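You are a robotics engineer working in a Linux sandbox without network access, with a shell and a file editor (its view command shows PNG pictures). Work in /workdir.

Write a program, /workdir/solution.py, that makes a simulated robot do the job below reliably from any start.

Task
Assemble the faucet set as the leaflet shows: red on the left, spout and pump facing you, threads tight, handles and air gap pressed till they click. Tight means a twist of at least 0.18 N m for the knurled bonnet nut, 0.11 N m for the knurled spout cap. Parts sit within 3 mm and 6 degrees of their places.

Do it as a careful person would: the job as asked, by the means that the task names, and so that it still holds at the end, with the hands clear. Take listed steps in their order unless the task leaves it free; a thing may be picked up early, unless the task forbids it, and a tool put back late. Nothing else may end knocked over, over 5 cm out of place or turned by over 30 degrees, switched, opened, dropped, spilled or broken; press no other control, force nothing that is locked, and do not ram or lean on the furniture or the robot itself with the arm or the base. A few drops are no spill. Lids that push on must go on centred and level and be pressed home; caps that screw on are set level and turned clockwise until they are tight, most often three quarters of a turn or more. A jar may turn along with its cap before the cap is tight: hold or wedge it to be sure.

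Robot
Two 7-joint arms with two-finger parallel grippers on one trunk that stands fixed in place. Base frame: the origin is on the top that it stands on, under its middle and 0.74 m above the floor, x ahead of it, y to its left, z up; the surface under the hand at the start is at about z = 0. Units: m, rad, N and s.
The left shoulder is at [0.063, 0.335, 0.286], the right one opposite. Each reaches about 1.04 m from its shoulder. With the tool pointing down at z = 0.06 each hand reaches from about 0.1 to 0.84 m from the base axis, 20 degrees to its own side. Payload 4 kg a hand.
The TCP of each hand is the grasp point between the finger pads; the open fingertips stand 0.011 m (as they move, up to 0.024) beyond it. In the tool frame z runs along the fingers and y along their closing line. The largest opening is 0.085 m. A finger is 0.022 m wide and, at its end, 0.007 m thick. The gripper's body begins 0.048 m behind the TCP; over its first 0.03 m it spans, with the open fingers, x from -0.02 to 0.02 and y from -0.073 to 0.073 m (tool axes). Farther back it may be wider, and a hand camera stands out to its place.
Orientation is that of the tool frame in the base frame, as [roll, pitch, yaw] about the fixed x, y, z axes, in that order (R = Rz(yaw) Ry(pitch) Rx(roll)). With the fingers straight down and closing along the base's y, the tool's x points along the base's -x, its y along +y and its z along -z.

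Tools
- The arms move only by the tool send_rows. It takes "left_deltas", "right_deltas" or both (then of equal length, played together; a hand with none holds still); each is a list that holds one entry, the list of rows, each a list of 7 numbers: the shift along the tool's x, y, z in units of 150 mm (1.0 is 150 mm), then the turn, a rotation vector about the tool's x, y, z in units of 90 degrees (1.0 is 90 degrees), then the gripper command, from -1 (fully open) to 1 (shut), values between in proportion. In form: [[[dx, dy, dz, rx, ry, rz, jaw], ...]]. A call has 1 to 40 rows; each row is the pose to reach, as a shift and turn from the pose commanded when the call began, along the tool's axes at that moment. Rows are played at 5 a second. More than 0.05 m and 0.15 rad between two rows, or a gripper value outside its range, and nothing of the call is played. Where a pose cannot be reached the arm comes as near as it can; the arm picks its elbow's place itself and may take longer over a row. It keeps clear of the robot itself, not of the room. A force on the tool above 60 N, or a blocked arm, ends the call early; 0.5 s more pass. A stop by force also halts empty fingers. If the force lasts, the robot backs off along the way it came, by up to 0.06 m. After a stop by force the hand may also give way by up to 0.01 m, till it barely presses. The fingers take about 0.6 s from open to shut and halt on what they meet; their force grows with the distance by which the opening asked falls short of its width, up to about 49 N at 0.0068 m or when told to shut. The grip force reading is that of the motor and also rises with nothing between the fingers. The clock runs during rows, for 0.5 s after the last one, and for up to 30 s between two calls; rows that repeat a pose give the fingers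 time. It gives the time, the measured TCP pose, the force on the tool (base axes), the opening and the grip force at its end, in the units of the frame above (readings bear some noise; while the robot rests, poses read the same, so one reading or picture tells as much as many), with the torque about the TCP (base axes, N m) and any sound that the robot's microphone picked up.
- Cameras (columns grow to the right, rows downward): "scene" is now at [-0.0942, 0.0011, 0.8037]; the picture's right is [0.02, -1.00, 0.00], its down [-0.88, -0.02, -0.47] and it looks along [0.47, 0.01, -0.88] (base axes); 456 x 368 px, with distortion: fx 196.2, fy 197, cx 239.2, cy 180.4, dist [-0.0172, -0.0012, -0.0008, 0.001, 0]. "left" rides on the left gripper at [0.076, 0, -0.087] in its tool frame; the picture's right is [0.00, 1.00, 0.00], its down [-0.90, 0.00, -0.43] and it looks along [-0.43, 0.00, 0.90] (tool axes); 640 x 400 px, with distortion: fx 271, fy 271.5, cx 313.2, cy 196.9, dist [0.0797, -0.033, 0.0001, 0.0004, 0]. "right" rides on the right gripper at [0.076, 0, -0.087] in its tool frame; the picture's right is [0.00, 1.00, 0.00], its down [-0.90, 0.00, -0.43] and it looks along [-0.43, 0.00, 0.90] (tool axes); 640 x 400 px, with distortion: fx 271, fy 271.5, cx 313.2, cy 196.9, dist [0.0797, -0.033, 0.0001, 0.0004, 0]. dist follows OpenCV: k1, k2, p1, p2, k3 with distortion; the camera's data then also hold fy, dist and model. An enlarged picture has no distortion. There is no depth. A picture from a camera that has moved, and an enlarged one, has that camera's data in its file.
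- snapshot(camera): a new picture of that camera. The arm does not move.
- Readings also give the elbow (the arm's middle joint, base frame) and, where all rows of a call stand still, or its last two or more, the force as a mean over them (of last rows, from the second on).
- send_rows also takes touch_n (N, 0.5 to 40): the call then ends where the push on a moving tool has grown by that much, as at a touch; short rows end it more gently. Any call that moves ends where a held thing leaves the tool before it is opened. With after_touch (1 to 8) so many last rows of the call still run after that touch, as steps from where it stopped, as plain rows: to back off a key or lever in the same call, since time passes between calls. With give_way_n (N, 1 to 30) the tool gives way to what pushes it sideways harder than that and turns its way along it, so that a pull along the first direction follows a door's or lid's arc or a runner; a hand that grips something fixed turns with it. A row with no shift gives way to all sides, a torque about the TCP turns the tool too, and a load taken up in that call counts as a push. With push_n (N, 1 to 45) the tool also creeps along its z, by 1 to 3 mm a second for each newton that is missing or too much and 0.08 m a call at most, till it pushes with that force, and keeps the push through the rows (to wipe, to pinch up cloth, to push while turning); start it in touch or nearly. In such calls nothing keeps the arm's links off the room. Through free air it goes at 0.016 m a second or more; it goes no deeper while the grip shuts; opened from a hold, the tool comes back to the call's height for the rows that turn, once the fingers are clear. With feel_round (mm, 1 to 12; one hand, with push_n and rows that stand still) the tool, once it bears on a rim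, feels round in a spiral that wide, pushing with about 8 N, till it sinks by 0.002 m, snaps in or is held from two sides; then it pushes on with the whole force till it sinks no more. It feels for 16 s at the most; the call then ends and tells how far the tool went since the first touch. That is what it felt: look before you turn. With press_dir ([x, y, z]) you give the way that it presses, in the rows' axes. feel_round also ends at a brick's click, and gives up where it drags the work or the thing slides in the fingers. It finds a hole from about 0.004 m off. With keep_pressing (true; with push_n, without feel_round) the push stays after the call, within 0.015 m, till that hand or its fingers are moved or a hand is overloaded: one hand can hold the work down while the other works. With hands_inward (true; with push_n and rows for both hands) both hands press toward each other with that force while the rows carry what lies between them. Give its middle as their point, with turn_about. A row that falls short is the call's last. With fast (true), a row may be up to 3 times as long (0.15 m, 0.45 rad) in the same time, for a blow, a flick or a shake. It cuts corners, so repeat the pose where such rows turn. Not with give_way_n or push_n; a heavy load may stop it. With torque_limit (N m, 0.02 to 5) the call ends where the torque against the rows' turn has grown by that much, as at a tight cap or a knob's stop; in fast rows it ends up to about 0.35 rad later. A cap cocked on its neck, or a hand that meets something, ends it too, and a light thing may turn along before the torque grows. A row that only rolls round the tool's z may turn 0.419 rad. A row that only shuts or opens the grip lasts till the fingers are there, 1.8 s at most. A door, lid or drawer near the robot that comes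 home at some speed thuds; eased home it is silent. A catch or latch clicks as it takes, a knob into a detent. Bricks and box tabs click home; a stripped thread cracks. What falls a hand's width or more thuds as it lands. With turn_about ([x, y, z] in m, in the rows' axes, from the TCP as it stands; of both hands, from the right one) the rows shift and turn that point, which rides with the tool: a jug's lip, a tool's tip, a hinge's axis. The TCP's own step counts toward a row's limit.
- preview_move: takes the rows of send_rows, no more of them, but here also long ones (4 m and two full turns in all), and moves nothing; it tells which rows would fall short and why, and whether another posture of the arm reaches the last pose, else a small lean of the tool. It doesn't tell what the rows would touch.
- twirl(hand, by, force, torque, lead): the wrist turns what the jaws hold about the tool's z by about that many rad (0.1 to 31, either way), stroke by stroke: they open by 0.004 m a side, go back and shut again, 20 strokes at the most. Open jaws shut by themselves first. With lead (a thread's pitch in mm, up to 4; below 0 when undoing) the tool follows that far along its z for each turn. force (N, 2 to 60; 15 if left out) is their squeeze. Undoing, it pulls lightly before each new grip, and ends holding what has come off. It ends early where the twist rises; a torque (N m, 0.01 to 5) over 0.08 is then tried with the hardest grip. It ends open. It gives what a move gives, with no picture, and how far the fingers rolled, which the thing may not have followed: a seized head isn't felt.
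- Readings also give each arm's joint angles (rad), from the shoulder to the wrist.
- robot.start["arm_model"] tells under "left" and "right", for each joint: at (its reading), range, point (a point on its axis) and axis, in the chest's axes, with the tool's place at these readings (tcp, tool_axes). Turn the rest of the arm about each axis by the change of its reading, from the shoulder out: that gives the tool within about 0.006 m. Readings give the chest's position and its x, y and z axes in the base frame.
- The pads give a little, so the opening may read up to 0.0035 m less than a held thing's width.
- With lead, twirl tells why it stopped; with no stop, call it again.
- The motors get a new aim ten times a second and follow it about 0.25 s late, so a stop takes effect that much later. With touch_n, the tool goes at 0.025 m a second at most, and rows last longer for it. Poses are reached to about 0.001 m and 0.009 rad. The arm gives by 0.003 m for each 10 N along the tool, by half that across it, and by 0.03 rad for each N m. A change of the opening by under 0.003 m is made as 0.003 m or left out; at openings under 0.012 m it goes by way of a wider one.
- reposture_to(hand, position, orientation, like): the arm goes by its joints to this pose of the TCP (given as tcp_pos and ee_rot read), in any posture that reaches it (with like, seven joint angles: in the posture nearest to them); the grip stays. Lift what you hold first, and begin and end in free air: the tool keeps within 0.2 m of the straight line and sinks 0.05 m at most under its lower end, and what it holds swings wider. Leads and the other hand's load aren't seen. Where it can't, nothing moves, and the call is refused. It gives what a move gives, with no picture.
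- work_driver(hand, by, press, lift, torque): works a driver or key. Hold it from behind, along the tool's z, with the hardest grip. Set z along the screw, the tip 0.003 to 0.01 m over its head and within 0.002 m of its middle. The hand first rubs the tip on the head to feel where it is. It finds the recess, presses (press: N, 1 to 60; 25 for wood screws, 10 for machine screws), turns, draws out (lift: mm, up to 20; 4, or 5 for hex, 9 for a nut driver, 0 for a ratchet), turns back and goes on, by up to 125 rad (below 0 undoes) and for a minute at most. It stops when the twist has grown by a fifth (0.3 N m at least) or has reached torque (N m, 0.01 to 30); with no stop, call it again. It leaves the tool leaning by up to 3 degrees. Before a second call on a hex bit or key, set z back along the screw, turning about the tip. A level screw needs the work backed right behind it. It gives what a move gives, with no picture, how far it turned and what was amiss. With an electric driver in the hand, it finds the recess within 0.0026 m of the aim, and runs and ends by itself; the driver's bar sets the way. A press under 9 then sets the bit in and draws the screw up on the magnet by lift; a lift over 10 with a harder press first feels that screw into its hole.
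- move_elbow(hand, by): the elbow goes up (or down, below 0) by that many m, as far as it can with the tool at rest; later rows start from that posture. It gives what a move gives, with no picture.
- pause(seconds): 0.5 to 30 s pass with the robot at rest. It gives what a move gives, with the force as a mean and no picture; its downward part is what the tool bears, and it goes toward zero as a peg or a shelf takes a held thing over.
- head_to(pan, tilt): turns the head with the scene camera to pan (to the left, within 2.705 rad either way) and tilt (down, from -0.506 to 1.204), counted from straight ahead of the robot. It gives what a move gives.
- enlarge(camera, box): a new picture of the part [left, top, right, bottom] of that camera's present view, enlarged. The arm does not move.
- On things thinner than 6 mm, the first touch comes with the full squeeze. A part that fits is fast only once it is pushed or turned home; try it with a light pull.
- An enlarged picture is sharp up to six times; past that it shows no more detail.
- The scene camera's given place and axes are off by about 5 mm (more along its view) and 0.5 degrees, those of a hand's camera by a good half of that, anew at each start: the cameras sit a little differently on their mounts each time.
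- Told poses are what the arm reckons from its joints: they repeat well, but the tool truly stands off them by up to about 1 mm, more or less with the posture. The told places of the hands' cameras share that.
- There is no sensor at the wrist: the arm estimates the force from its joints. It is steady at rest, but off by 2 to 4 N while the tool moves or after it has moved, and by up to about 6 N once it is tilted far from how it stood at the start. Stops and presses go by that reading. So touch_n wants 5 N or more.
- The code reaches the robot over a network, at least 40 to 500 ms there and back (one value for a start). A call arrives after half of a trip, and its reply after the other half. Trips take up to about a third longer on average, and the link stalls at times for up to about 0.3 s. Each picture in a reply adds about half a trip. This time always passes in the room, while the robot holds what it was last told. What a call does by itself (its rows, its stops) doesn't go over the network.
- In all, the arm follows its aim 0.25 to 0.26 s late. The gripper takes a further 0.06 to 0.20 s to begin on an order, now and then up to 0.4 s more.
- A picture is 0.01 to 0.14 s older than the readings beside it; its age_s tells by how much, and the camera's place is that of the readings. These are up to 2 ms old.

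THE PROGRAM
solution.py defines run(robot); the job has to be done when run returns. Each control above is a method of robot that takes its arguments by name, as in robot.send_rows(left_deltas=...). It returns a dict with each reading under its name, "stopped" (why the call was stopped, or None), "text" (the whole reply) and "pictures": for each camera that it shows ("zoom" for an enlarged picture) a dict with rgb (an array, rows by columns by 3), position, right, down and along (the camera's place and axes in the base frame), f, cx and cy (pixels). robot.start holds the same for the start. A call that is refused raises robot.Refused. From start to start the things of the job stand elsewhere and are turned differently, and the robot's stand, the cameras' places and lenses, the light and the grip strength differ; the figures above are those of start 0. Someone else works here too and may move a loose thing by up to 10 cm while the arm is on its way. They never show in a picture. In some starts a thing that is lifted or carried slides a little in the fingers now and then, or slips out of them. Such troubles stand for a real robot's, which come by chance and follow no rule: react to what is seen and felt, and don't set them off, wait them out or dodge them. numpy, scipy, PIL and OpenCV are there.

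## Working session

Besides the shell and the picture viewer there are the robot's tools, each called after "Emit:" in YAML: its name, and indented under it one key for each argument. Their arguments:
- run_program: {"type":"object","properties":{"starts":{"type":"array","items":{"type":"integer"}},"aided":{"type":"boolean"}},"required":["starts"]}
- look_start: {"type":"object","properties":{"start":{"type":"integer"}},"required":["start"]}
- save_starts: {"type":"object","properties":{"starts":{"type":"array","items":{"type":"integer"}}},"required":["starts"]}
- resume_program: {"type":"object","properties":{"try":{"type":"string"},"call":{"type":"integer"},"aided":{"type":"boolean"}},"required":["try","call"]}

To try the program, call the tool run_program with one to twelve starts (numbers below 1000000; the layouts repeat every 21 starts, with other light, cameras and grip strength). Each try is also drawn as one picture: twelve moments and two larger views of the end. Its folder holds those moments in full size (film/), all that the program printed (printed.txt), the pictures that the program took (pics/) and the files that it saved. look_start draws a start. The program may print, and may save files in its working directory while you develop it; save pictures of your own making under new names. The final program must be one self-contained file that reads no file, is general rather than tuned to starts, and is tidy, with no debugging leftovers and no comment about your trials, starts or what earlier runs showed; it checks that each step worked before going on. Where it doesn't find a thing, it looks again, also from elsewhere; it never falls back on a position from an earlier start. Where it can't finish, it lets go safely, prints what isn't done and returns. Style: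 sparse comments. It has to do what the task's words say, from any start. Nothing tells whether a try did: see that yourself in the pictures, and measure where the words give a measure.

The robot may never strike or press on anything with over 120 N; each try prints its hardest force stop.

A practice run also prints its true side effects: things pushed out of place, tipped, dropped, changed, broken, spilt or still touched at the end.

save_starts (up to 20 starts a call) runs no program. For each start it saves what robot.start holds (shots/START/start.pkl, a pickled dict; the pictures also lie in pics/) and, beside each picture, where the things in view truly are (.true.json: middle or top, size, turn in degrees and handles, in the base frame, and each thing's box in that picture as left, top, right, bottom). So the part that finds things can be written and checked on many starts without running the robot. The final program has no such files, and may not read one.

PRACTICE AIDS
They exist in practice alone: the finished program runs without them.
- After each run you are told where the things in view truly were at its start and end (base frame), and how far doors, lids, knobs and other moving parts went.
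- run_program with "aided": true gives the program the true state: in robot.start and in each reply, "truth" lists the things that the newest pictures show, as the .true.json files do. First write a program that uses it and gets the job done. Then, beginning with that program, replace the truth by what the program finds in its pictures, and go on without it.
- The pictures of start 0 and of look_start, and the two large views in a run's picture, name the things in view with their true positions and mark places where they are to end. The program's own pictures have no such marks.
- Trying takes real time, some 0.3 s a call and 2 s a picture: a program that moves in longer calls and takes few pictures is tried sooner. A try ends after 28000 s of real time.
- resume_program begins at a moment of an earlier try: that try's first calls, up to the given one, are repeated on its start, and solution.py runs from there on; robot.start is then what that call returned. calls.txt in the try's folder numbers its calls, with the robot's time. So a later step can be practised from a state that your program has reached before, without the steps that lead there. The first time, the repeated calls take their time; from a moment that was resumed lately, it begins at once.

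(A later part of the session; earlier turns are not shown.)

Emit:
run_program:
  starts: [1,12]
  aided: true

```text
start 1: the program ran to its end; ended at 1283 s after 413 calls; force stops 0; side effects: none; picture: runs/009_start1/film.png
truly, at the start (base frame, m): hot cartridge middle [0.414, 0.336, 0.032], turned -65.0 degrees; cold cartridge middle [0.268, -0.172, 0.032], turned -87.0 degrees; deck plate middle [0.157, 0.154, 0.01], turned -103.0 degrees; swivel spout middle [0.436, -0.385, 0.056], turned -90.0 degrees; soap pump collar middle [0.584, 0.285, 0.018], turned -73.0 degrees; soap pump middle [0.47, 0.385, 0.058], turned -90.0 degrees; knurled bonnet nut middle [0.239, 0.414, 0.009], turned 8.0 degrees; hot faucet handle middle [0.504, 0.2, 0.034], turned 112.0 degrees; knurled bonnet nut middle [0.196, -0.319, 0.009], turned 86.0 degrees; cold faucet handle middle [0.468, -0.067, 0.034], turned 132.0 degrees; knurled spout cap middle [0.326, -0.494, 0.012], turned 78.0 degrees; air gap cap middle [0.57, 0.409, 0.009], turned 177.0 degrees; air gap cover middle [0.405, -0.305, 0.023], turned -61.0 degrees
truly, at the end (base frame, m): hot cartridge middle [0.365, 0.1, 0.126], turned 39.0 degrees; cold cartridge middle [0.365, -0.1, 0.126], turned -1.0 degrees; deck plate middle [0.366, -0.001, 0.094], turned -89.0 degrees; swivel spout middle [0.284, 0.017, 0.151], turned -102.0 degrees; soap pump collar middle [0.584, 0.285, 0.018], turned -73.0 degrees; soap pump middle [0.47, 0.385, 0.058], turned -90.0 degrees; knurled bonnet nut middle [0.365, 0.1, 0.12], turned -26.0 degrees; hot faucet handle middle [0.365, 0.1, 0.139], turned -180.0 degrees; knurled bonnet nut middle [0.365, -0.1, 0.12], turned -27.0 degrees; cold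 faucet handle middle [0.365, -0.1, 0.139], turned 0.0 degrees; knurled spout cap middle [0.365, 0.0, 0.181], turned 135.0 degrees; air gap cap middle [0.37, -0.178, 0.121], turned 63.0 degrees; air gap cover middle [0.405, -0.305, 0.023], turned -61.0 degrees; leaflet middle [0.682, -0.03, 0.133], turned -95.0 degrees
cold bonnet nut: it has been moved
air gap cap: it did not click
air gap cap: it did not click
air gap cap: it did not click
air gap cap: it did not click
real 1894.1664175987244 sim 1282.9 ['pump collar', 'air gap cover', 'soap pump']

start 12: the program crashed; ended at 975 s after 356 calls; force stops 0; side effects: none; picture: runs/009_start12/film.png
truly, at the start (base frame, m): hot cartridge middle [0.482, 0.438, 0.032], turned -28.0 degrees; cold cartridge middle [0.635, -0.212, 0.032], turned 138.0 degrees; deck plate middle [0.203, 0.156, 0.01], turned 114.0 degrees; swivel spout middle [0.436, -0.385, 0.056], turned -90.0 degrees; soap pump collar middle [0.564, 0.464, 0.018], turned 52.0 degrees; soap pump middle [0.47, 0.385, 0.058], turned -90.0 degrees; knurled bonnet nut middle [0.225, 0.47, 0.009], turned 67.0 degrees; hot faucet handle middle [0.462, 0.249, 0.034], turned 34.0 degrees; knurled bonnet nut middle [0.165, -0.234, 0.009], turned 135.0 degrees; cold faucet handle middle [0.449, -0.271, 0.034], turned 40.0 degrees; knurled spout cap middle [0.391, -0.555, 0.012], turned -173.0 degrees; air gap cap middle [0.631, 0.364, 0.009], turned 38.0 degrees; air gap cover middle [0.207, -0.401, 0.023], turned 167.0 degrees
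truly, at the end (base frame, m): hot cartridge middle [0.365, 0.1, 0.126], turned -152.0 degrees; cold cartridge middle [0.364, -0.1, 0.126], turned -9.0 degrees; deck plate middle [0.365, 0.001, 0.094], turned 90.0 degrees; swivel spout middle [0.436, -0.385, 0.056], turned -90.0 degrees; soap pump collar middle [0.564, 0.464, 0.018], turned 52.0 degrees; soap pump middle [0.47, 0.385, 0.058], turned -90.0 degrees; knurled bonnet nut middle [0.365, 0.1, 0.12], turned -95.0 degrees; hot faucet handle middle [0.462, 0.249, 0.034], turned 34.0 degrees; knurled bonnet nut middle [0.118, -0.107, 0.009], turned 115.0 degrees; cold faucet handle middle [0.449, -0.271, 0.034], turned 40.0 degrees; knurled spout cap middle [0.391, -0.555, 0.012], turned -173.0 degrees; air gap cap middle [0.63, 0.369, 0.009], turned 39.0 degrees; air gap cover middle [0.207, -0.401, 0.023], turned 167.0 degrees
p', 'pump collar', 'air gap cover', 'soap pump']
Traceback (most recent call last):
  File "solution.py", line 1531, in work
    self.install(part)
    ~~~~~~~~~~~~^^^^^^
  File "solution.py", line 1614, in install
    w.job = part.name; say('=====', part.name, 'real %.0f' % (time.time() - T0)); _inst(w, part)
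                                                                                  ~~~~~^^^^^^^^^
  File "solution.py", line 1501, in install
    self.seat(move.arm, part)
    ~~~~~~~~~^^^^^^^^^^^^^^^^
  File "solution.py", line 1430, in seat
    raise Trouble('it does not go on')
<run_path>.Trouble: it does not go on

During handling of the above exception, another exception occurred:

Traceback (most recent call last):
  File "solution.py", line 1657, in run
    try: w.work()
         ~~~~~~^^
  File "solution.py", line 1535, in work
    self.recover(part)
    ~~~~~~~~~~~~^^^^^^
  File "solution.py", line 1618, in recover
    import sys; say('!!!!!', w.cell.n, part.name, sys.exc_info()[1]); _rec(w, part)
                                                                      ~~~~^^^^^^^^^
  File "solution.py", line 1516, in recover
    self.lay_down(arm)
    ~~~~~~~~~~~~~^^^^^
  File "solution.py", line 1590, in g
    r = f(w, *a, **k); say(w.cell.n, 't%.0f' % w.cell.reading['time_s'], name, after(w, r, *a) if after else ''); return r
  File "solution.py", line 1397, in lay_down
    goal, put = self.carry(arm, goals, 0.08)
                ~~~~~~~~~~^^^^^^^^^^^^^^^^^^
  File "solution.py", line 1382, in carry
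    self.travel(arm, *((put.hover, put.posture) if q is None else (hover, q)))
    ~~~~~~~~~~~^^^^^^^^^^^^^^^^^^^^^^^^^^^^^^^^^^^^^^^^^^^^^^^^^^^^^^^^^^^^^^^
  File "solution.py", line 1125, in travel
    if not arm.line(*path, step=0.045):
           ~~~~~~~~^^^^^^^^^^^^^^^^^^^
  File "solution.py", line 804, in line
    return self.play(poses, **options)
           ~~~~~~~~~^^^^^^^^^^^^^^^^^^
  File "solution.py", line 793, in play
    if not self.call('send_rows', aim, **{self.name + '_deltas': [rows]}, **options):
           ~~~~~~~~~^^^^^^^^^^^^^^^^^^^^^^^^^^^^^^^^^^^^^^^^^^^^^^^^^^^^^^^^^^^^^^^^
  File "solution.py", line 783, in call
    raise Lost('it slipped out of the fingers')
<run_path>.Lost: it slipped out of the fingers
```

```bash
cd /workdir; wc -l src/*.py | tail -9; cut -c1-210 runs/009_start1/log.txt | grep -v "touch$" | head -150
```

```text
   88 src/10_geom.py
  188 src/20_shapes.py
  124 src/25_parts.py
  284 src/30_vision.py
  171 src/40_arm.py
  229 src/50_bench.py
  241 src/60_worker.py
  215 src/70_fitter.py
 1540 total
    > 3 reposture_to
    > 6 reposture_to
9 t33 find_deck (array([368.7,   8.2,   0. ]), np.float64(0.04), 'like 0.78 0.87 1.00')
19 t72 calibrate left [366.8   2.2   0. ] 0.18 mount [ 0.6 -1.2  1.5] [-1.3  0.5  0.6] like 0.51 0.79 0.50
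    > 21 reposture_to
    > 26 reposture_to
    > 30 reposture_to
37 t136 calibrate right [364.    1.5   0.1] -0.15 mount [ 0.4 -0.1 -0.4] [ 0.9 -0.6 -1.6] like 0.74 0.92 0.68
    > 39 reposture_to
    > 42 reposture_to
WRONG cold cartridge True
===== hot cartridge real 170
    > 45 reposture_to
    > 47 reposture_to
48 t189 spot 0.13 like 0.78 0.83 1.00 err[ 2.4  0.8 -0. ] lean 0/0
48 t189 approach left w14 tilt 0/0 cost 0.0 0.0 0.0 seats True at [416.4 336.9  56.5]
50 t192 spot 0.03 like 0.64 0.85 1.00 err[ 2.2  2.1 -0.1] lean 1/0
57 load w14.1 moved [-0.1  0.1  0.9] [-0.  -0.6 -0. ] like 0.75 0.89 0.66 err[ 2.   1.6 -1.2] lean 1/0
    > 59 reposture_to
60 load w14.1 moved [ 0.1 -0.2  0.8] [ 0.3 -0.5  0. ] like 0.75 0.88 0.64 err[ 0.7 -2.3 -1.8] lean 1/1
booth it found no way there; nothing moved
booth it found no way there; nothing moved
    > 63 reposture_to
    > 65 reposture_to
66 load w14.1 moved [ 0.2 -0.   0.7] [-0.  -0.6 -0. ] like 0.74 0.88 0.66 err[-0.2 -0.4 -2.4] lean 1/2
67 t224 sight_place shift [-0.2 -2.5 -0. ]
70 t232 touch -2.3 F [-4.5 -0.8  1.5] (array([  1., 100., 126.]), 40.0, 3, [0.093, 0.159])
71 t235 pushed -3.1 F [-6.2  1.   8.9] (array([  1., 100., 126.]), 40.0, 0, [0.094, 0.158])
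72 load w14.1 moved [-0.1  0.   0.9] [-0.  -1.9 -0. ] like 0.64 0.90 0.50 err[ 0.1 -0.6 -4. ] lean 2/0
72 t235 seen -4.0 F [-6.2  1.   8.9] (array([  1., 100., 126.]), 40.0, 0, [0.094, 0.158])
75 t241 done 0.0 F [-0.2 -0.8  1. ] (array([  1., 100., 126.]), 40.0, 0, [0.094, 0.158])
===== cold cartridge real 276
77 t246 spot 0.13 like 0.65 0.63 1.00 err[ 0.1 -1.1 -0. ] lean 0/0
77 t246 approach left w14 tilt 15/15 cost 0.1 0.3 0.0 seats True at [ 262.  -171.9   58.5]
79 t249 spot 0.03 like 0.72 0.75 0.98 err[ 0.1 -0.7 -0.1] lean 0/0
86 load w14.1 moved [ 0.5 -0.1  3.1] [ 0.1 -3.9 -0. ] like 0.79 0.77 0.73 err[ 1.2 -1.8 -3. ] lean 4/4
88 load w14.1 moved [ 0.1 -0.3  0.6] [ 0.5 -0.2 -0. ] like 0.72 0.76 0.75 err[ 1.4 -0.1 -3.3] lean 1/1
89 t265 sight_place shift [-0.5 -1.8 -0. ]
    > 92 send_rows stopped in row 14 (left hand): touch; the commanded pose now lies on the row's line, as far along as the tool got
92 t273 touch -4.3 F [-2.2 -1.5  2.3] (array([  1., -99., 126.]), 0.0, 1, [0.093, 0.158])
93 t276 pushed -4.4 F [-3.  -0.9 10.3] (array([  1., -99., 126.]), 0.0, 1, [0.093, 0.158])
94 load w14.1 moved [ 0.1 -0.1  0.6] [ 0.  -0.9  0. ] like 0.64 0.79 0.50 err[ 1.2 -0.5 -4.9] lean 1/1
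94 t276 seen -4.9 F [-3.  -0.9 10.3] (array([  1., -99., 126.]), 0.0, 1, [0.093, 0.158])
97 t281 done 0.0 F [-2.5  0.2  0.3] (array([   0., -100.,  126.]), 0.0, 0, [0.094, 0.158])
===== deck plate real 334
    > 99 reposture_to
    > 102 reposture_to
103 t305 spot 0.13 like 0.63 0.92 1.00 err[-1.7  1.1 -0.3] lean 0/0
103 t305 approach right w56 tilt 0/0 cost 0.6 0.3 0.3 seats True at [169.3 215.5  22.8]
105 t307 spot 0.03 like 0.58 0.93 0.98 err[-0.8  0.6 -0.3] lean 0/0
112 load w56.1 moved [-0.4 -0.7  3.9] [ 0.4 -0.7 -0.4] like 0.77 0.96 0.70 err[-0.2  0.1 -3. ] lean 1/0
    > 115 reposture_to
116 load w56.1 moved [ 0.4  0.3 -0.9] [-0.2  0.4 -0.3] like 0.65 0.97 0.69 err[ 0.4  0.9 -3. ] lean 1/0
booth it found no way there; nothing moved
    > 118 reposture_to
120 load w56.1 moved [-0.2 -0.2  0.6] [ 0.2 -0.2  0.5] like 0.90 0.98 0.69 err[-0.4 -0.5 -3.8] lean 0/0
121 t342 sight_place shift [0.4 0.  0. ]
    > 124 send_rows stopped in row 21 (right hand): touch; the commanded pose now lies on the row's line, as far along as the tool got
124 t351 touch 51.5 F [-1.2 -0.3 -2.6] (array([  0.,   1., 149.]), -90.0, 0, [0.139, 0.159])
    > 125 send_rows the right tool went since the first touch: [0.0, -0.0017, -0.0008]
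125 t374 felt -3.6 F [-3.3 -0.3  7. ] (array([ 1., -1., 94.]), -89.0, 0, [0.084, 0.104])
126 t377 pushed -3.6 F [-3.5 -2.2  7.8] (array([ 1., -1., 94.]), -89.0, 0, [0.084, 0.104])
127 load w56.1 moved [-0.3 -0.2 -0.5] [0.2 1.4 0.3] like 0.94 0.99 0.49 err[-1.1 -0.2 -4.5] lean 1/0
127 t377 seen -4.6 F [-3.5 -2.2  7.8] (array([ 1., -1., 94.]), -89.0, 0, [0.084, 0.104])
130 t382 done 0.0 F [-0.7  1.  -1.1] (array([ 1., -1., 94.]), -89.0, 0, [0.084, 0.104])
===== hot bonnet nut real 502
    > 132 reposture_to
    > 134 reposture_to
135 t400 spot 0.13 like 0.55 0.92 1.00 err[1.6 1.2 0. ] lean 0/0
135 t400 approach left w41 tilt 15/15 cost 0.1 0.4 2.5 seats True at [245.4 418.   27.6]
137 t403 spot 0.03 like 0.56 0.87 1.00 err[ 2.1  1.9 -0. ] lean 0/0
144 load w40.7 moved [ 0.3 -0.   2.1] [-0.   3.5  0. ] like 0.62 0.89 0.99 err[ 4.3  2.5 -2.4] lean 3/0
    > 146 reposture_to
147 load w40.7 moved [-0.2 -0.   0.1] [0.  0.8 0. ] like 0.70 0.84 0.99 err[ 1.1 -3.1 -3. ] lean 1/3
booth it found no way there; nothing moved
booth it found no way there; nothing moved
    > 150 reposture_to
152 load w40.7 moved [-0.  -0.   0.3] [ 0.  -0.6  0. ] like 0.66 0.87 0.99 err[ 3.5  0.1 -3.3] lean 1/4
153 t431 sight_place shift [ 0.3 -1.2  0. ]
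    > 156 send_rows stopped in row 23 (left hand): touch; the commanded pose now lies on the row's line, as far along as the tool got
156 t441 touch 6.0 F [ 2.6 -4.3  1. ] (array([  0., 100., 125.]), -19.0, 0, [0.115, 0.134])
157 t444 pushed 6.0 F [ 1.5 -3.4  7.6] (array([  0., 100., 124.]), -19.0, 0, [0.115, 0.134])
158 load w40.7 moved [-0.3 -0.   0.1] [-0.  -0.3  0. ] like 0.65 0.87 0.81 err[ 2.3 -0.2 -2. ] lean 0/0
158 t444 seen 6.0 F [ 1.5 -3.4  7.6] (array([  0., 100., 124.]), -19.0, 0, [0.115, 0.134])
163 t452 sight_place shift [ 0.9 -0.7 -0. ]
    > 166 twirl fingers rolled: 16.93 | strokes: 6
166 t523 twirl -7.9 F [-1.2 -0.9 -1.8] (array([  0., 100., 120.]), 87.0, 0, [0.111, 0.129])
    > 167 twirl fingers rolled: 1.571 | strokes: 3 | stopped: the twist at the wrist rose to the torque asked for
167 t549 twirl -8.0 F [-1.9 -0.8 -0.6] (array([  0., 100., 120.]), -26.0, 0, [0.111, 0.129])
170 t554 done 0.0 F [-1.   0.3 -1. ] (array([  0., 100., 120.]), -26.0, 0, [0.111, 0.129])
===== cold bonnet nut real 769
    > 173 reposture_to
174 t570 spot 0.13 like 0.72 0.93 1.00 err[-1.   0.7 -0. ] lean 0/0
174 t570 approach right w41 tilt 30/30 cost 0.4 0.4 1.1 seats True at [ 205.2 -318.3   28. ]
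    > 178 reposture_to
179 t584 seek cold bonnet nut [ 258.4 -251.5   -0. ] err[-0.6  0.5 -0. ] lean 0/0
179 t584 spot 0.03 like 0.53 0.82 1.00 err[-0.6  0.5 -0. ] lean 0/0
!!!!! 179 cold bonnet nut it has been moved
===== cold bonnet nut real 809
    > 184 reposture_to
    > 187 reposture_to
188 t615 spot 0.13 like 0.55 0.96 1.00 err[ 1.3 -1.2 -0. ] lean 0/0
188 t615 approach left w41 tilt 30/30 cost 0.4 1.0 1.3 seats True at [ 250.4 -250.6   28. ]
190 t618 spot 0.03 like 0.58 0.91 1.00 err[ 2.2 -1.7 -0. ] lean 0/0
197 load w39.6 moved [-4.1 -0.6  6.8] [ 0.4  3.4 -0.1] like 0.98 0.99 0.96 err[ 3.  -1.  -6.7] lean 3/0
    > 200 reposture_to
201 load w39.6 moved [-0.7  0.1  0.4] [-0.1 -0.9 -0. ] like 0.95 0.96 0.96 err[ 0.9 -2.2 -8.7] lean 1/3
202 t646 sight_place shift [-1.7 -2.5  0. ]
205 t656 touch -0.6 F [ 2.7 -3.4  5.2] (array([   0., -100.,  124.]), -30.0, 0, [0.115, 0.134])
206 t658 pushed -0.7 F [ 1.4 -1.7  9.9] (array([   0., -100.,  124.]), -30.0, 0, [0.115, 0.134])
207 load w39.6 moved [0.2 0.1 0.6] [-0.1  0.5 -0. ] like 0.97 0.99 0.83 err[ 0.7 -1.6 -9.1] lean 0/0
207 t658 seen -1.1 F [ 1.4 -1.7  9.9] (array([   0., -100.,  124.]), -30.0, 0, [0.115, 0.134])
    > 212 reposture_to
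    > 214 reposture_to
215 t685 sight_place shift [ 0.1 -0.1  0. ]
    > 218 twirl fingers rolled: 16.93 | strokes: 6
218 t758 twirl -3.1 F [-1.1  0.  -0.2] (array([   0., -100.,  120.]), 80.0, 0, [0.111, 0.129])
    > 219 twirl fingers rolled: 1.658 | strokes: 3 | stopped: the twist at the wrist rose to the torque asked for
219 t784 twirl -4.0 F [-0.2  0.  -0.2] (array([   0., -100.,  120.]), -27.0, 0, [0.111, 0.129])
222 t789 done 0.0 F [-1.3  0.3 -0.8] (array([   0., -100.,  120.]), -27.0, 0, [0.111, 0.129])
===== spout real 1126
    > 224 reposture_to
225 t798 spot 0.13 like 0.89 1.00 1.00 err[-0.7  1.5 -1.2] lean 3/3
225 t798 approach right w18 tilt 3/0 cost 0.0 0.0 0.0 seats True at [ 461.2 -383.6   56.4]
227 t800 spot 0.03 like 0.93 1.00 0.99 err[-0.8  1.1 -1.2] lean 3/3
234 load w17.6 moved [ 0.2 -0.1 -1. ] [-0.3  1.4 -0.3] like 0.97 1.00 0.65 err[-1.7  0.1 -0.4] lean 4/3
236 load w17.6 moved [ 0.7  0.  -0.5] [0.  0.1 0.1] like 0.89 0.98 0.65 err[-0.8 -0.3 -0.4] lean 0/1
booth it found no way there; nothing moved
    > 238 reposture_to
240 load w17.6 moved [-0.2 -0.1 -0.1] [ 0.  -0.4 -0.2] like 0.91 0.99 0.65 err[-1.2 -0.5 -0.3] lean 1/1
241 t824 sight_place shift [-0.7 -0.3  0. ]
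244 t836 touch 0.5 F [-1.5 -0.9  2.1] (array([-82.,   1., 152.]), -91.0, 0, [0.103, 0.2])
245 t839 pushed 0.1 F [-2.3 -1.9  7. ] (array([-82.,   2., 151.]), -91.0, 1, [0.101, 0.2])
246 load w17.6 moved [-1.4  0.   0.4] [0.  0.1 0.1] like 0.90 0.97 0.51 err[-2.5 -0.5  0.2] lean 0/1
246 t839 seen -0.2 F [-2.3 -1.9  7. ] (array([-82.,   2., 151.]), -91.0, 1, [0.101, 0.2])
249 t845 done 0.0 F [-0.6  0.4 -0.6] (array([-83.,   1., 151.]), -91.0, 1, [0.1, 0.201])
===== spout cap real 1207
251 t851 spot 0.13 like 0.80 1.00 1.00 err[-0.5  0.5 -0. ] lean 0/0
251 t851 approach right w36 tilt 15/15 cost 0.1 0.0 0.3 seats True at [ 329.5 -497.5   27.2]
253 t854 spot 0.03 like 0.93 1.00 1.00 err[-0.7  0.7  0. ] lean 0/0
260 load w36.7 moved [ 0.7 -0.  -0.3] [0.  0.2 0. ] like 0.97 1.00 1.00 err[-0.9  0.4  0.9] lean 0/0
262 load w36.7 moved [0.2 0.  0.3] [-0.   0.3 -0. ] like 0.80 1.00 1.00 err[-0.1  0.5  0.5] lean 0/1
booth it found no way there; nothing moved
booth it found no way there; nothing moved
    > 265 reposture_to
267 load w36.7 moved [-0.3 -0.  -0.1] [ 0.  -0.1  0. ] like 0.63 1.00 1.00 err[-0.9  0.1  0.7] lean 1/1
268 t881 sight_place shift [-2.2 -0.4  0.1]
    > 271 send_rows stopped in row 5 (right hand): touch; the commanded pose now lies on the row's line, as far along as the tool got
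271 t887 touch 8.4 F [ 0.   0.7 -0.5] (array([  0.,   0., 186.]), 121.0, 0, [0.174, 0.198])
272 t890 pushed 8.4 F [-0.1 -2.6  8.9] (array([  0.,   0., 186.]), 121.0, 0, [0.174, 0.198])
```

```bash
cd /workdir && ls && cat build.sh && wc -l src/* dev/*
```

```text
__pycache__
base.py
build.sh
dev
mont.py
pics
runs
shots
solution.py
src
start0
tmp
vt.py
#!/bin/bash
cd /workdir; cat src/*.py "$@" > solution.py; python3 -m py_compile solution.py
   88 src/10_geom.py
  188 src/20_shapes.py
  124 src/25_parts.py
  284 src/30_vision.py
  171 src/40_arm.py
  229 src/50_bench.py
  241 src/60_worker.py
  215 src/70_fitter.py
   32 dev/common.py
   24 dev/off.py
   49 dev/t1.py
   92 dev/t2.py
   20 dev/t3.py
   35 dev/t4.py
   70 dev/trace.py
   13 dev/truth.py
 1875 total
```

```bash
cd /workdir && cat src/10_geom.py src/20_shapes.py src/25_parts.py
```

```text
"""Assembles the kitchen faucet set in the order of its leaflet."""
import dataclasses
import functools
import itertools

import cv2
import numpy as np
from scipy import ndimage
from scipy.optimize import least_squares
from scipy.spatial import cKDTree
from scipy.spatial.transform import Rotation

MM = 0.001
DEG = np.pi / 180
EX, EY, EZ = np.eye(3)


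class Trouble(Exception):
    """A step did not work out and may be tried again."""


class Lost(Trouble):
    """The part is no longer in the fingers."""


# ---------------------------------------------------------------- poses

def unit(v):
    return v / np.maximum(np.linalg.norm(v, axis=-1, keepdims=True), 1e-12)


def wrap(a, period=2 * np.pi):
    return (a + period / 2) % period - period / 2


def pose(p=(0, 0, 0), R=np.eye(3)):
    T = np.eye(4)
    T[:3, :3], T[:3, 3] = R, p
    return T


def shift(x=0.0, y=0.0, z=0.0):
    return pose((x, y, z))


def turn(axis, angle=1.0):
    return pose(R=cv2.Rodrigues(np.asarray(axis, float) * angle)[0])


def inv(T):
    return pose(-T[:3, 3] @ T[:3, :3], T[:3, :3].T)


def apply(T, points):
    return np.asarray(points) @ T[:3, :3].T + T[:3, 3]


def rotvec(T):
    return Rotation.from_matrix(T[:3, :3]).as_rotvec()


def about(point, T):
    return pose(point) @ T @ pose(-np.asarray(point))


def gap(A, B):
    D = inv(A) @ B
    return np.linalg.norm(D[:3, 3]), np.linalg.norm(rotvec(D))


def blend(A, B, t):
    D = inv(A) @ B
    return A @ pose(D[:3, 3] * t) @ turn(rotvec(D), t)


def yaw_of(T):
    return np.arctan2(T[1, 0], T[0, 0])


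def lean_of(T):
    return np.arccos(np.clip(T[2, 2], -1, 1))


def downward(yaw=0.0, tilt=0.0):
    """Fingers down, the camera toward yaw; tilt leans the wrist to the camera's side."""
    return turn(EZ, yaw) @ turn(EY, tilt) @ turn(EX, np.pi)


# ---------------------------------------------------------------- shapes (drawn in mm)

WOOD, GREY, BRASS, RED, BLUE, GREEN, CHROME, DARK = range(8)


def circle(radius, step):
    a = np.linspace(0, 2 * np.pi, max(8, int(2 * np.pi * radius / step)), endpoint=False)
    return np.column_stack([np.cos(a), np.sin(a), 0 * a])


def pointing(origin, direction):
    z = unit(np.asarray(direction, float))
    x = unit(np.cross(EY if abs(z[1]) < 0.9 else EX, z))
    return pose(np.asarray(origin) * MM, np.column_stack([x, np.cross(z, x), z]))


class Shape:
    """A surface as points (place, normal, curl, finish) and creases (place, two normals)."""

    def __init__(self, step=0.8):
        self.step, self.skin, self.creases = step, np.zeros((0, 10)), np.zeros((0, 9))

    def add(self, T, points, *vectors, finish=None):
        columns = [apply(T, points * MM)] + [np.broadcast_to(v, points.shape) @ T[:3, :3].T for v in vectors]
        if finish is None:
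            self.creases = np.vstack([self.creases, np.hstack(columns)])
        else:
            self.skin = np.vstack([self.skin, np.column_stack(columns + [np.full(len(points), finish)])])

    def sweep(self, finish, profile, T, rim):
        """Sweeps a profile of (offset, height), listed with the solid on its left, round a rim."""
        profile = np.array(profile, float)
        normals = unit(np.diff(profile, axis=0)[:, ::-1] * [1, -1])
        for i, (a, b, n) in enumerate(zip(profile, profile[1:], normals)):
            count = int(np.ceil(np.linalg.norm(b - a) / self.step))
            for r, z in a + np.outer((np.arange(count) + 0.5) / count, b - a):
                points, out = rim(r)
                self.add(T, points + EZ * z, out * n[0] + EZ * n[1],
                         (np.roll(out, 1, 0) - out) * n[0] / 2, finish=finish)
            m = normals[i - 1]
            if (i or np.array_equal(a, profile[-1])) and m @ n < 0.85:
                points, out = rim(a[0])
                self.add(T, points + EZ * a[1], out * n[0] + EZ * n[1], out * m[0] + EZ * m[1])
        return self

    def lathe(self, finish, profile, T=pose()):
        return self.sweep(finish, profile, T, lambda r: (circle(r, self.step) * r, circle(r, self.step)))

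    def tube(self, finish, path, radius):
        path = np.array([(x, 0, z) for x, z in path], float)
        for a, b in zip(path, path[1:]):
            self.lathe(finish, [(radius, 0), (radius, np.linalg.norm(b - a))], pointing(a, b - a))
        return self

    def block(self, finish, middle, half, low, high, corner=0.0, holes=()):
        """An upright block with rounded corners and holes of (x, y, radius)."""
        T, inner = shift(middle[0] * MM, middle[1] * MM), np.array(half) - corner
        grid = np.stack(np.meshgrid(*[np.linspace(-h, h, int(2 * h / self.step) + 2) for h in half], 0), -1)
        grid = grid.reshape(-1, 3)
        keep = np.linalg.norm(np.maximum(np.abs(grid[:, :2]) - inner, 0), axis=1) <= corner + 1e-6
        for x, y, r in holes:
            keep &= np.hypot(grid[:, 0] - x, grid[:, 1] - y) > r
            self.lathe(finish, [(r + 0.1, high), (r, high), (r, high - 3)], T @ shift(x * MM, y * MM))
        self.add(T, grid[keep] + EZ * high, EZ, 0, finish=finish)
        ends = np.array([(1, 1, 0), (-1, 1, 0), (-1, -1, 0), (1, -1, 0)]) * [*inner, 0]
        points, out = [], []
        for i in range(4):
            count = int(np.linalg.norm(ends[i] - ends[i - 1]) / self.step) + 2
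            bend = np.linspace(0, 1, int(1.6 * corner / self.step))
            points += [*np.linspace(ends[i - 1], ends[i], count), *[ends[i]] * len(bend)]
            out += [(np.cos(a), np.sin(a), 0) for a in np.pi / 2 * (i + np.r_[np.zeros(count), bend])]
        points, out = np.array(points), np.array(out)
        profile = [(corner - 0.1, low), (corner, low), (corner, high), (corner - 0.1, high)]
        return self.sweep(finish, profile, T, lambda r: (points + out * r, out))

    @functools.cache
    def hull(self, cell=0.003):
        return thin(self.skin[:, :3], cell)


def thin(points, cell):
    return points[np.unique(np.round(points / cell), axis=0, return_index=True)[1]]


def tip_reach(width):
    """How far the fingertips stand beyond the TCP at this opening."""
    return np.sqrt(0.0575 ** 2 - (width / 2 - 0.0055) ** 2) - 0.033


def by_millimetre(build):
    cached = functools.cache(build)
    return lambda width: cached(int(np.clip(round(width / MM), 0, 85)) * MM)


@by_millimetre
def finger_shape(width):
    tip, w = tip_reach(width) / MM, width / 2 / MM
    shape = Shape(2)
    for half, thick, low, high in [(11, 7.5, tip - 7, tip), (11, 13.5, tip - 36, tip - 7), (19, 32, -50, tip - 36)]:
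        for side in (-1, 1):
            shape.block(DARK, (0, side * (w + thick / 2)), (half, thick / 2), low, high)
    return shape


@by_millimetre
def hand_points(width):
    """Points on the hand, its camera and the wrist, with 3 mm to spare behind the fingers."""
    body = Shape(8).block(DARK, (0, 0), (23, 67 + width / MM / 10), -100, -43)
    body.block(DARK, (-7, 0), (51, 42), -150, -76, 20).block(DARK, (70, 0), (32, 20), -125, -73)
    body.lathe(DARK, [(48, -330), (48, -150)])
    return np.vstack([finger_shape(width).hull(0.004), body.hull(0.01)])


def cartridge_shape(colour):
    body = [(0, 0), (9, 0), (10, 1), (10, 25), (13.5, 25), (13.5, 30), (7, 30)]
    return Shape().lathe(colour, body).lathe(BRASS, [(7, 30), (7, 42), (4.5, 42), (4.5, 64), (0, 64)])


def handle_shape(colour):
    shape = Shape().lathe(CHROME, [(0, 22), (22, 22), (22, 0), (25, 0), (25, 22), (23, 29), (17, 38), (11, 45),
                                   (12, 52), (12, 64), (10, 66), (7.5, 66)])
    for d in (EX, EY, -EX, -EY):
        shape.lathe(CHROME, [(4.2, 12), (5.5, 29), (0, 29)], pointing(EZ * 58, d))
    return shape.lathe(colour, [(7.5, 66), (7.5, 67.3), (0, 67.3)])


def spout_shape():
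    shape = Shape().lathe(CHROME, [(13, 0), (19, 0), (19, 60), (13, 60), (13, 0)])
    return shape.tube(CHROME, [(19, 30), (45, 32), (70, 42), (110, 68), (140, 86), (158, 87), (170, 78), (172, 60)], 9)


def pump_shape():
    shape = Shape().lathe(GREY, [(0, 0), (3, 0), (3, 45), (7, 49), (7, 75)])
    shape.lathe(CHROME, [(7, 75), (13, 75), (13, 107), (11, 109), (0, 109)])
    return shape.tube(CHROME, [(13, 100), (50, 101), (64, 98), (72, 91)], 4.2)


def nut_shape():
    return Shape().lathe(BRASS, [(16, 0), (20.3, 0), (20.3, 18), (7.75, 18), (7.75, 14), (16, 14), (16, 0)])


def plate_shape():
    return Shape(1.2).block(CHROME, (0, 0), (130, 28), 0, 20, 12, [(-100, 0, 17), (0, 0, 13.5), (100, 0, 17)])


def spout_cap_shape():
    dome = [(18 * np.cos(a), 9 + 15 * np.sin(a)) for a in np.linspace(0, np.pi / 2, 8)]
    return Shape().lathe(CHROME, [(5, 10), (5, 0), (18, 0), *dome])


def gap_cap_shape():
    return Shape().lathe(GREEN, [(0, 15), (14.5, 15), (14.5, 0), (17.5, 0), (17.5, 17), (16.5, 18), (0, 18)])


def cover_shape():
    return Shape().lathe(CHROME, [(0, 43), (19, 43), (19, 0), (21.5, 0), (21.5, 43), (18.5, 46), (0, 46)])


def collar_shape():
    return Shape().lathe(CHROME, [(7.5, 0), (12.5, 0), (12.5, 18), (19.5, 18), (19.5, 35), (18.5, 36), (9.2, 36),
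                                  (7.5, 34), (7.5, 0)])


def valve_shape():
    """The valve body and the air gap, about the foot of the spout's post."""
    shape = Shape().block(BRASS, (0, 0), (14, 116), 84, 90, 2)
    for y in (-0.1, 0.1):
        socket = [(14.5, 90), (14.5, 106), (15.5, 106), (15.5, 117), (14.5, 118), (12, 118), (10.5, 116.5),
                  (10.5, 94), (0, 94)]
        shape.lathe(BRASS, socket, shift(y=y))
    shape.lathe(BRASS, [(12.5, 90), (12.5, 162), (9.5, 165), (5, 165), (5, 176), (4, 177), (0, 177)])
    return shape.lathe(GREY, [(20, 84), (20, 88), (14, 88), (14, 116), (12, 118), (0, 118)], shift(y=-0.178))


def deck_shape():
    return Shape(2).block(GREY, (0, 0), (60, 220), 64, 84, holes=[(0, 178, 13.5)])


def jig_shape():
    """The deck's feet and the holders that are screwed to the bench beside it."""
    shape = Shape(2).lathe(WOOD, [(11, 10), (11, 35), (0, 35)], shift(0.155, -0.385))
    for middle, half, high in [((-35, 285), (22, 22), 12), ((-35, -285), (22, 22), 12), ((0, 385), (27, 27), 20),
                               ((135, 385), (20, 20), 78), ((155, -385), (30, 30), 10),
                               ((0, 120), (56, 19), 64), ((0, -160), (56, 19), 64)]:
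        shape.block(WOOD, middle, half, 0, high)
    return shape


# ---------------------------------------------------------------- parts

@dataclasses.dataclass
class Hold:
    """Where the pads may take a part: they close along the frame's y, between its z = 0 and height."""
    frame: np.ndarray
    width: float
    height: float
    most_tilt: float = 135
    cost: float = 0.0
    seats: bool = True

    def grips(self):
        for tilt in np.arange(-self.most_tilt, self.most_tilt + 1, 15) * DEG:
            side, down = abs(np.sin(tilt)), np.cos(tilt)
            beyond = 4 * side if down > 0.6 else min(8.0, self.width / 2 - 1)
            z = 11 * side + beyond * down if down > -0.1 else self.height - 11 * side + beyond * down
            if down < 0.6 and self.height < 22:
                z = self.height / 2
            for flip in (0, np.pi):
                tool = shift(z=z * MM) @ downward(flip, tilt) @ shift(z=beyond * MM - tip_reach(self.width * MM))
                yield Grip(self.frame @ tool, self.width * MM, self.cost + 1.5 * tilt ** 2, self.seats)


@dataclasses.dataclass
class Grip:
    tool: np.ndarray
    width: float
    cost: float
    seats: bool


@dataclasses.dataclass(eq=False)
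class Part:
    name: str
    shape: Shape
    place: tuple            # y and z of its foot on the deck
    entry: float            # how far above its place it begins to go on
    holds: list
    rests: list             # the turns, about x then y, with which it can lie
    order: int = 0          # of its symmetry; 0 if it is round
    facing: float = 0.0
    torque: float = 0.0
    clicks: bool = False
    sinks: float = 0.0      # from how far above its place it slides home by itself
    stands_off: float = 0.0  # how far above its place it stays until it is turned or pressed home
    stands: list = dataclasses.field(default_factory=list)  # its poses in a holder
    pose: np.ndarray = None
    fitted: bool = False

    @property
    def twins(self):
        count = self.order or 24
        return [turn(EZ, 2 * np.pi * i / count) for i in range(count)]

    def resting(self, rest, z=0.0):
        R = turn(EY, rest[1] * DEG) @ turn(EX, rest[0] * DEG)
        return shift(z=z - apply(R, self.shape.skin[:, :3])[:, 2].min()) @ R

    def yaws(self, T):
        """The turns about the vertical that make the part at T look different."""
        level = abs(T[2, 2]) > 0.98
        if level and not self.order:
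            return [0.0]
        span = 2 * np.pi / (self.order if level else 1)
        radius = np.linalg.norm(apply(T, self.shape.hull())[:, :2].std(0))
        return np.linspace(0, span, int(span * radius / 0.003) + 1, endpoint=False)

    def grips(self):
        found = [grip for hold in self.holds for grip in hold.grips()]
        return [grip for grip in found if (self.order or grip.tool[1, 1] < 0) and self.clears(grip)]

    def clears(self, grip):
        """Whether the hand touches the part with its pads alone."""
        hand = hand_points(grip.width + MM)
        hand = hand[(np.abs(hand[:, 1]) > grip.width / 2 + 0.003) | (hand[:, 2] < -0.04)]
        return self.tree.query(apply(grip.tool, hand), distance_upper_bound=0.01)[0].min() > 0.0018

    def tree(self):
        return cKDTree(self.shape.hull(0.0015))


def hold(z, width, height, x=0.0, yaw=0.0, **options):
    return Hold(shift(x * MM, 0, z * MM) @ turn(EZ, yaw * DEG), width, height, **options)


def catalogue():
    """The parts in the leaflet's order."""
    tumbles = [(0, 0), (180, 0), (90, 0)]
    sides = [('hot', RED, 100), ('cold', BLUE, -100)]
    nut = nut_shape()
    parts = [Part(f'{name} cartridge', cartridge_shape(colour), (y, 94), 24,
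                  [hold(32, 14, 10, most_tilt=30), hold(44, 9, 20, most_tilt=90, cost=0.5),
                   hold(2, 20, 22, seats=False)], [(0, 0), (82, 0), (105, 0)]) for name, colour, y in sides]
    parts.append(Part('deck plate', plate_shape(), (0, 84), 93,
                      [hold(3, 56, 17, x, most_tilt=30, cost=c) for x, c in ((42, 0), (62, 0.6))]
                      + [hold(3, 56, 17, x, cost=c, seats=False) for x, c in ((0, 0), (50, 0.5), (100, 2))]
                      + [hold(4, 16, 16, 122, 90, most_tilt=0, cost=2, seats=False)],
                      tumbles, order=2, facing=np.pi / 2))
    parts += [Part(f'{name} bonnet nut', nut, (y, 107), 52, [hold(3, 41, 15)], tumbles, torque=0.27, stands_off=10)
              for name, _, y in sides]
    parts.append(Part('spout', spout_shape(), (0, 104), 73,
                      [hold(24, 18, 20, 55, most_tilt=30),
                       Hold(shift(0.055, 0.008, 0.035) @ turn(EX, np.pi / 2), 20, 16, 45),
                       Hold(shift(0.055, -0.008, 0.035) @ turn(EX, -np.pi / 2), 20, 16, 45)],
                      [(0, 0), (90, 4), (-90, 4)], order=1, facing=np.pi,
                      stands=[shift(z=0.011) @ turn(EY, 3 * DEG)]))
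    parts.append(Part('spout cap', spout_cap_shape(), (0, 165), 13, [hold(2, 36, 12)], tumbles, torque=0.18, stands_off=10))
    parts += [Part(f'{name} handle', handle_shape(colour), (y, 105), 54, [hold(8, 49, 16, yaw=45), hold(49, 58, 18, most_tilt=45, cost=1.5)],
                   [(0, 0), (180, 0), (90, 0)], order=4, clicks=True, stands_off=6) for name, colour, y in sides]
    parts.append(Part('air gap cap', gap_cap_shape(), (-178, 103), 16, [hold(3, 35, 15)], tumbles, clicks=True, stands_off=6))
    parts.append(Part('pump collar', collar_shape(), (178, 66), 19, [hold(21, 39, 15)], tumbles))
    parts.append(Part('air gap cover', cover_shape(), (-178, 88), 34, [hold(20, 43, 24)], tumbles, clicks=True, stands_off=6))
    parts.append(Part('soap pump', pump_shape(), (178, 27), 76,
                      [hold(84, 26, 24, most_tilt=30), hold(71, 26, 22, yaw=90, most_tilt=90),
                       hold(65, 26, 22, yaw=90, most_tilt=60, cost=0.3), hold(50, 14, 22, yaw=90, cost=1, seats=False),
                       Hold(shift(0.032, 0.004, 0.1) @ turn(EX, np.pi / 2), 8.5, 8, 30, 1, False),
                       Hold(shift(0.032, -0.004, 0.1) @ turn(EX, -np.pi / 2), 8.5, 8, 30, 1, False)],
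                      [(90, 7), (-90, 7)], order=1, facing=np.pi, sinks=13, stands=[shift(z=0.003)]))
    return parts
```

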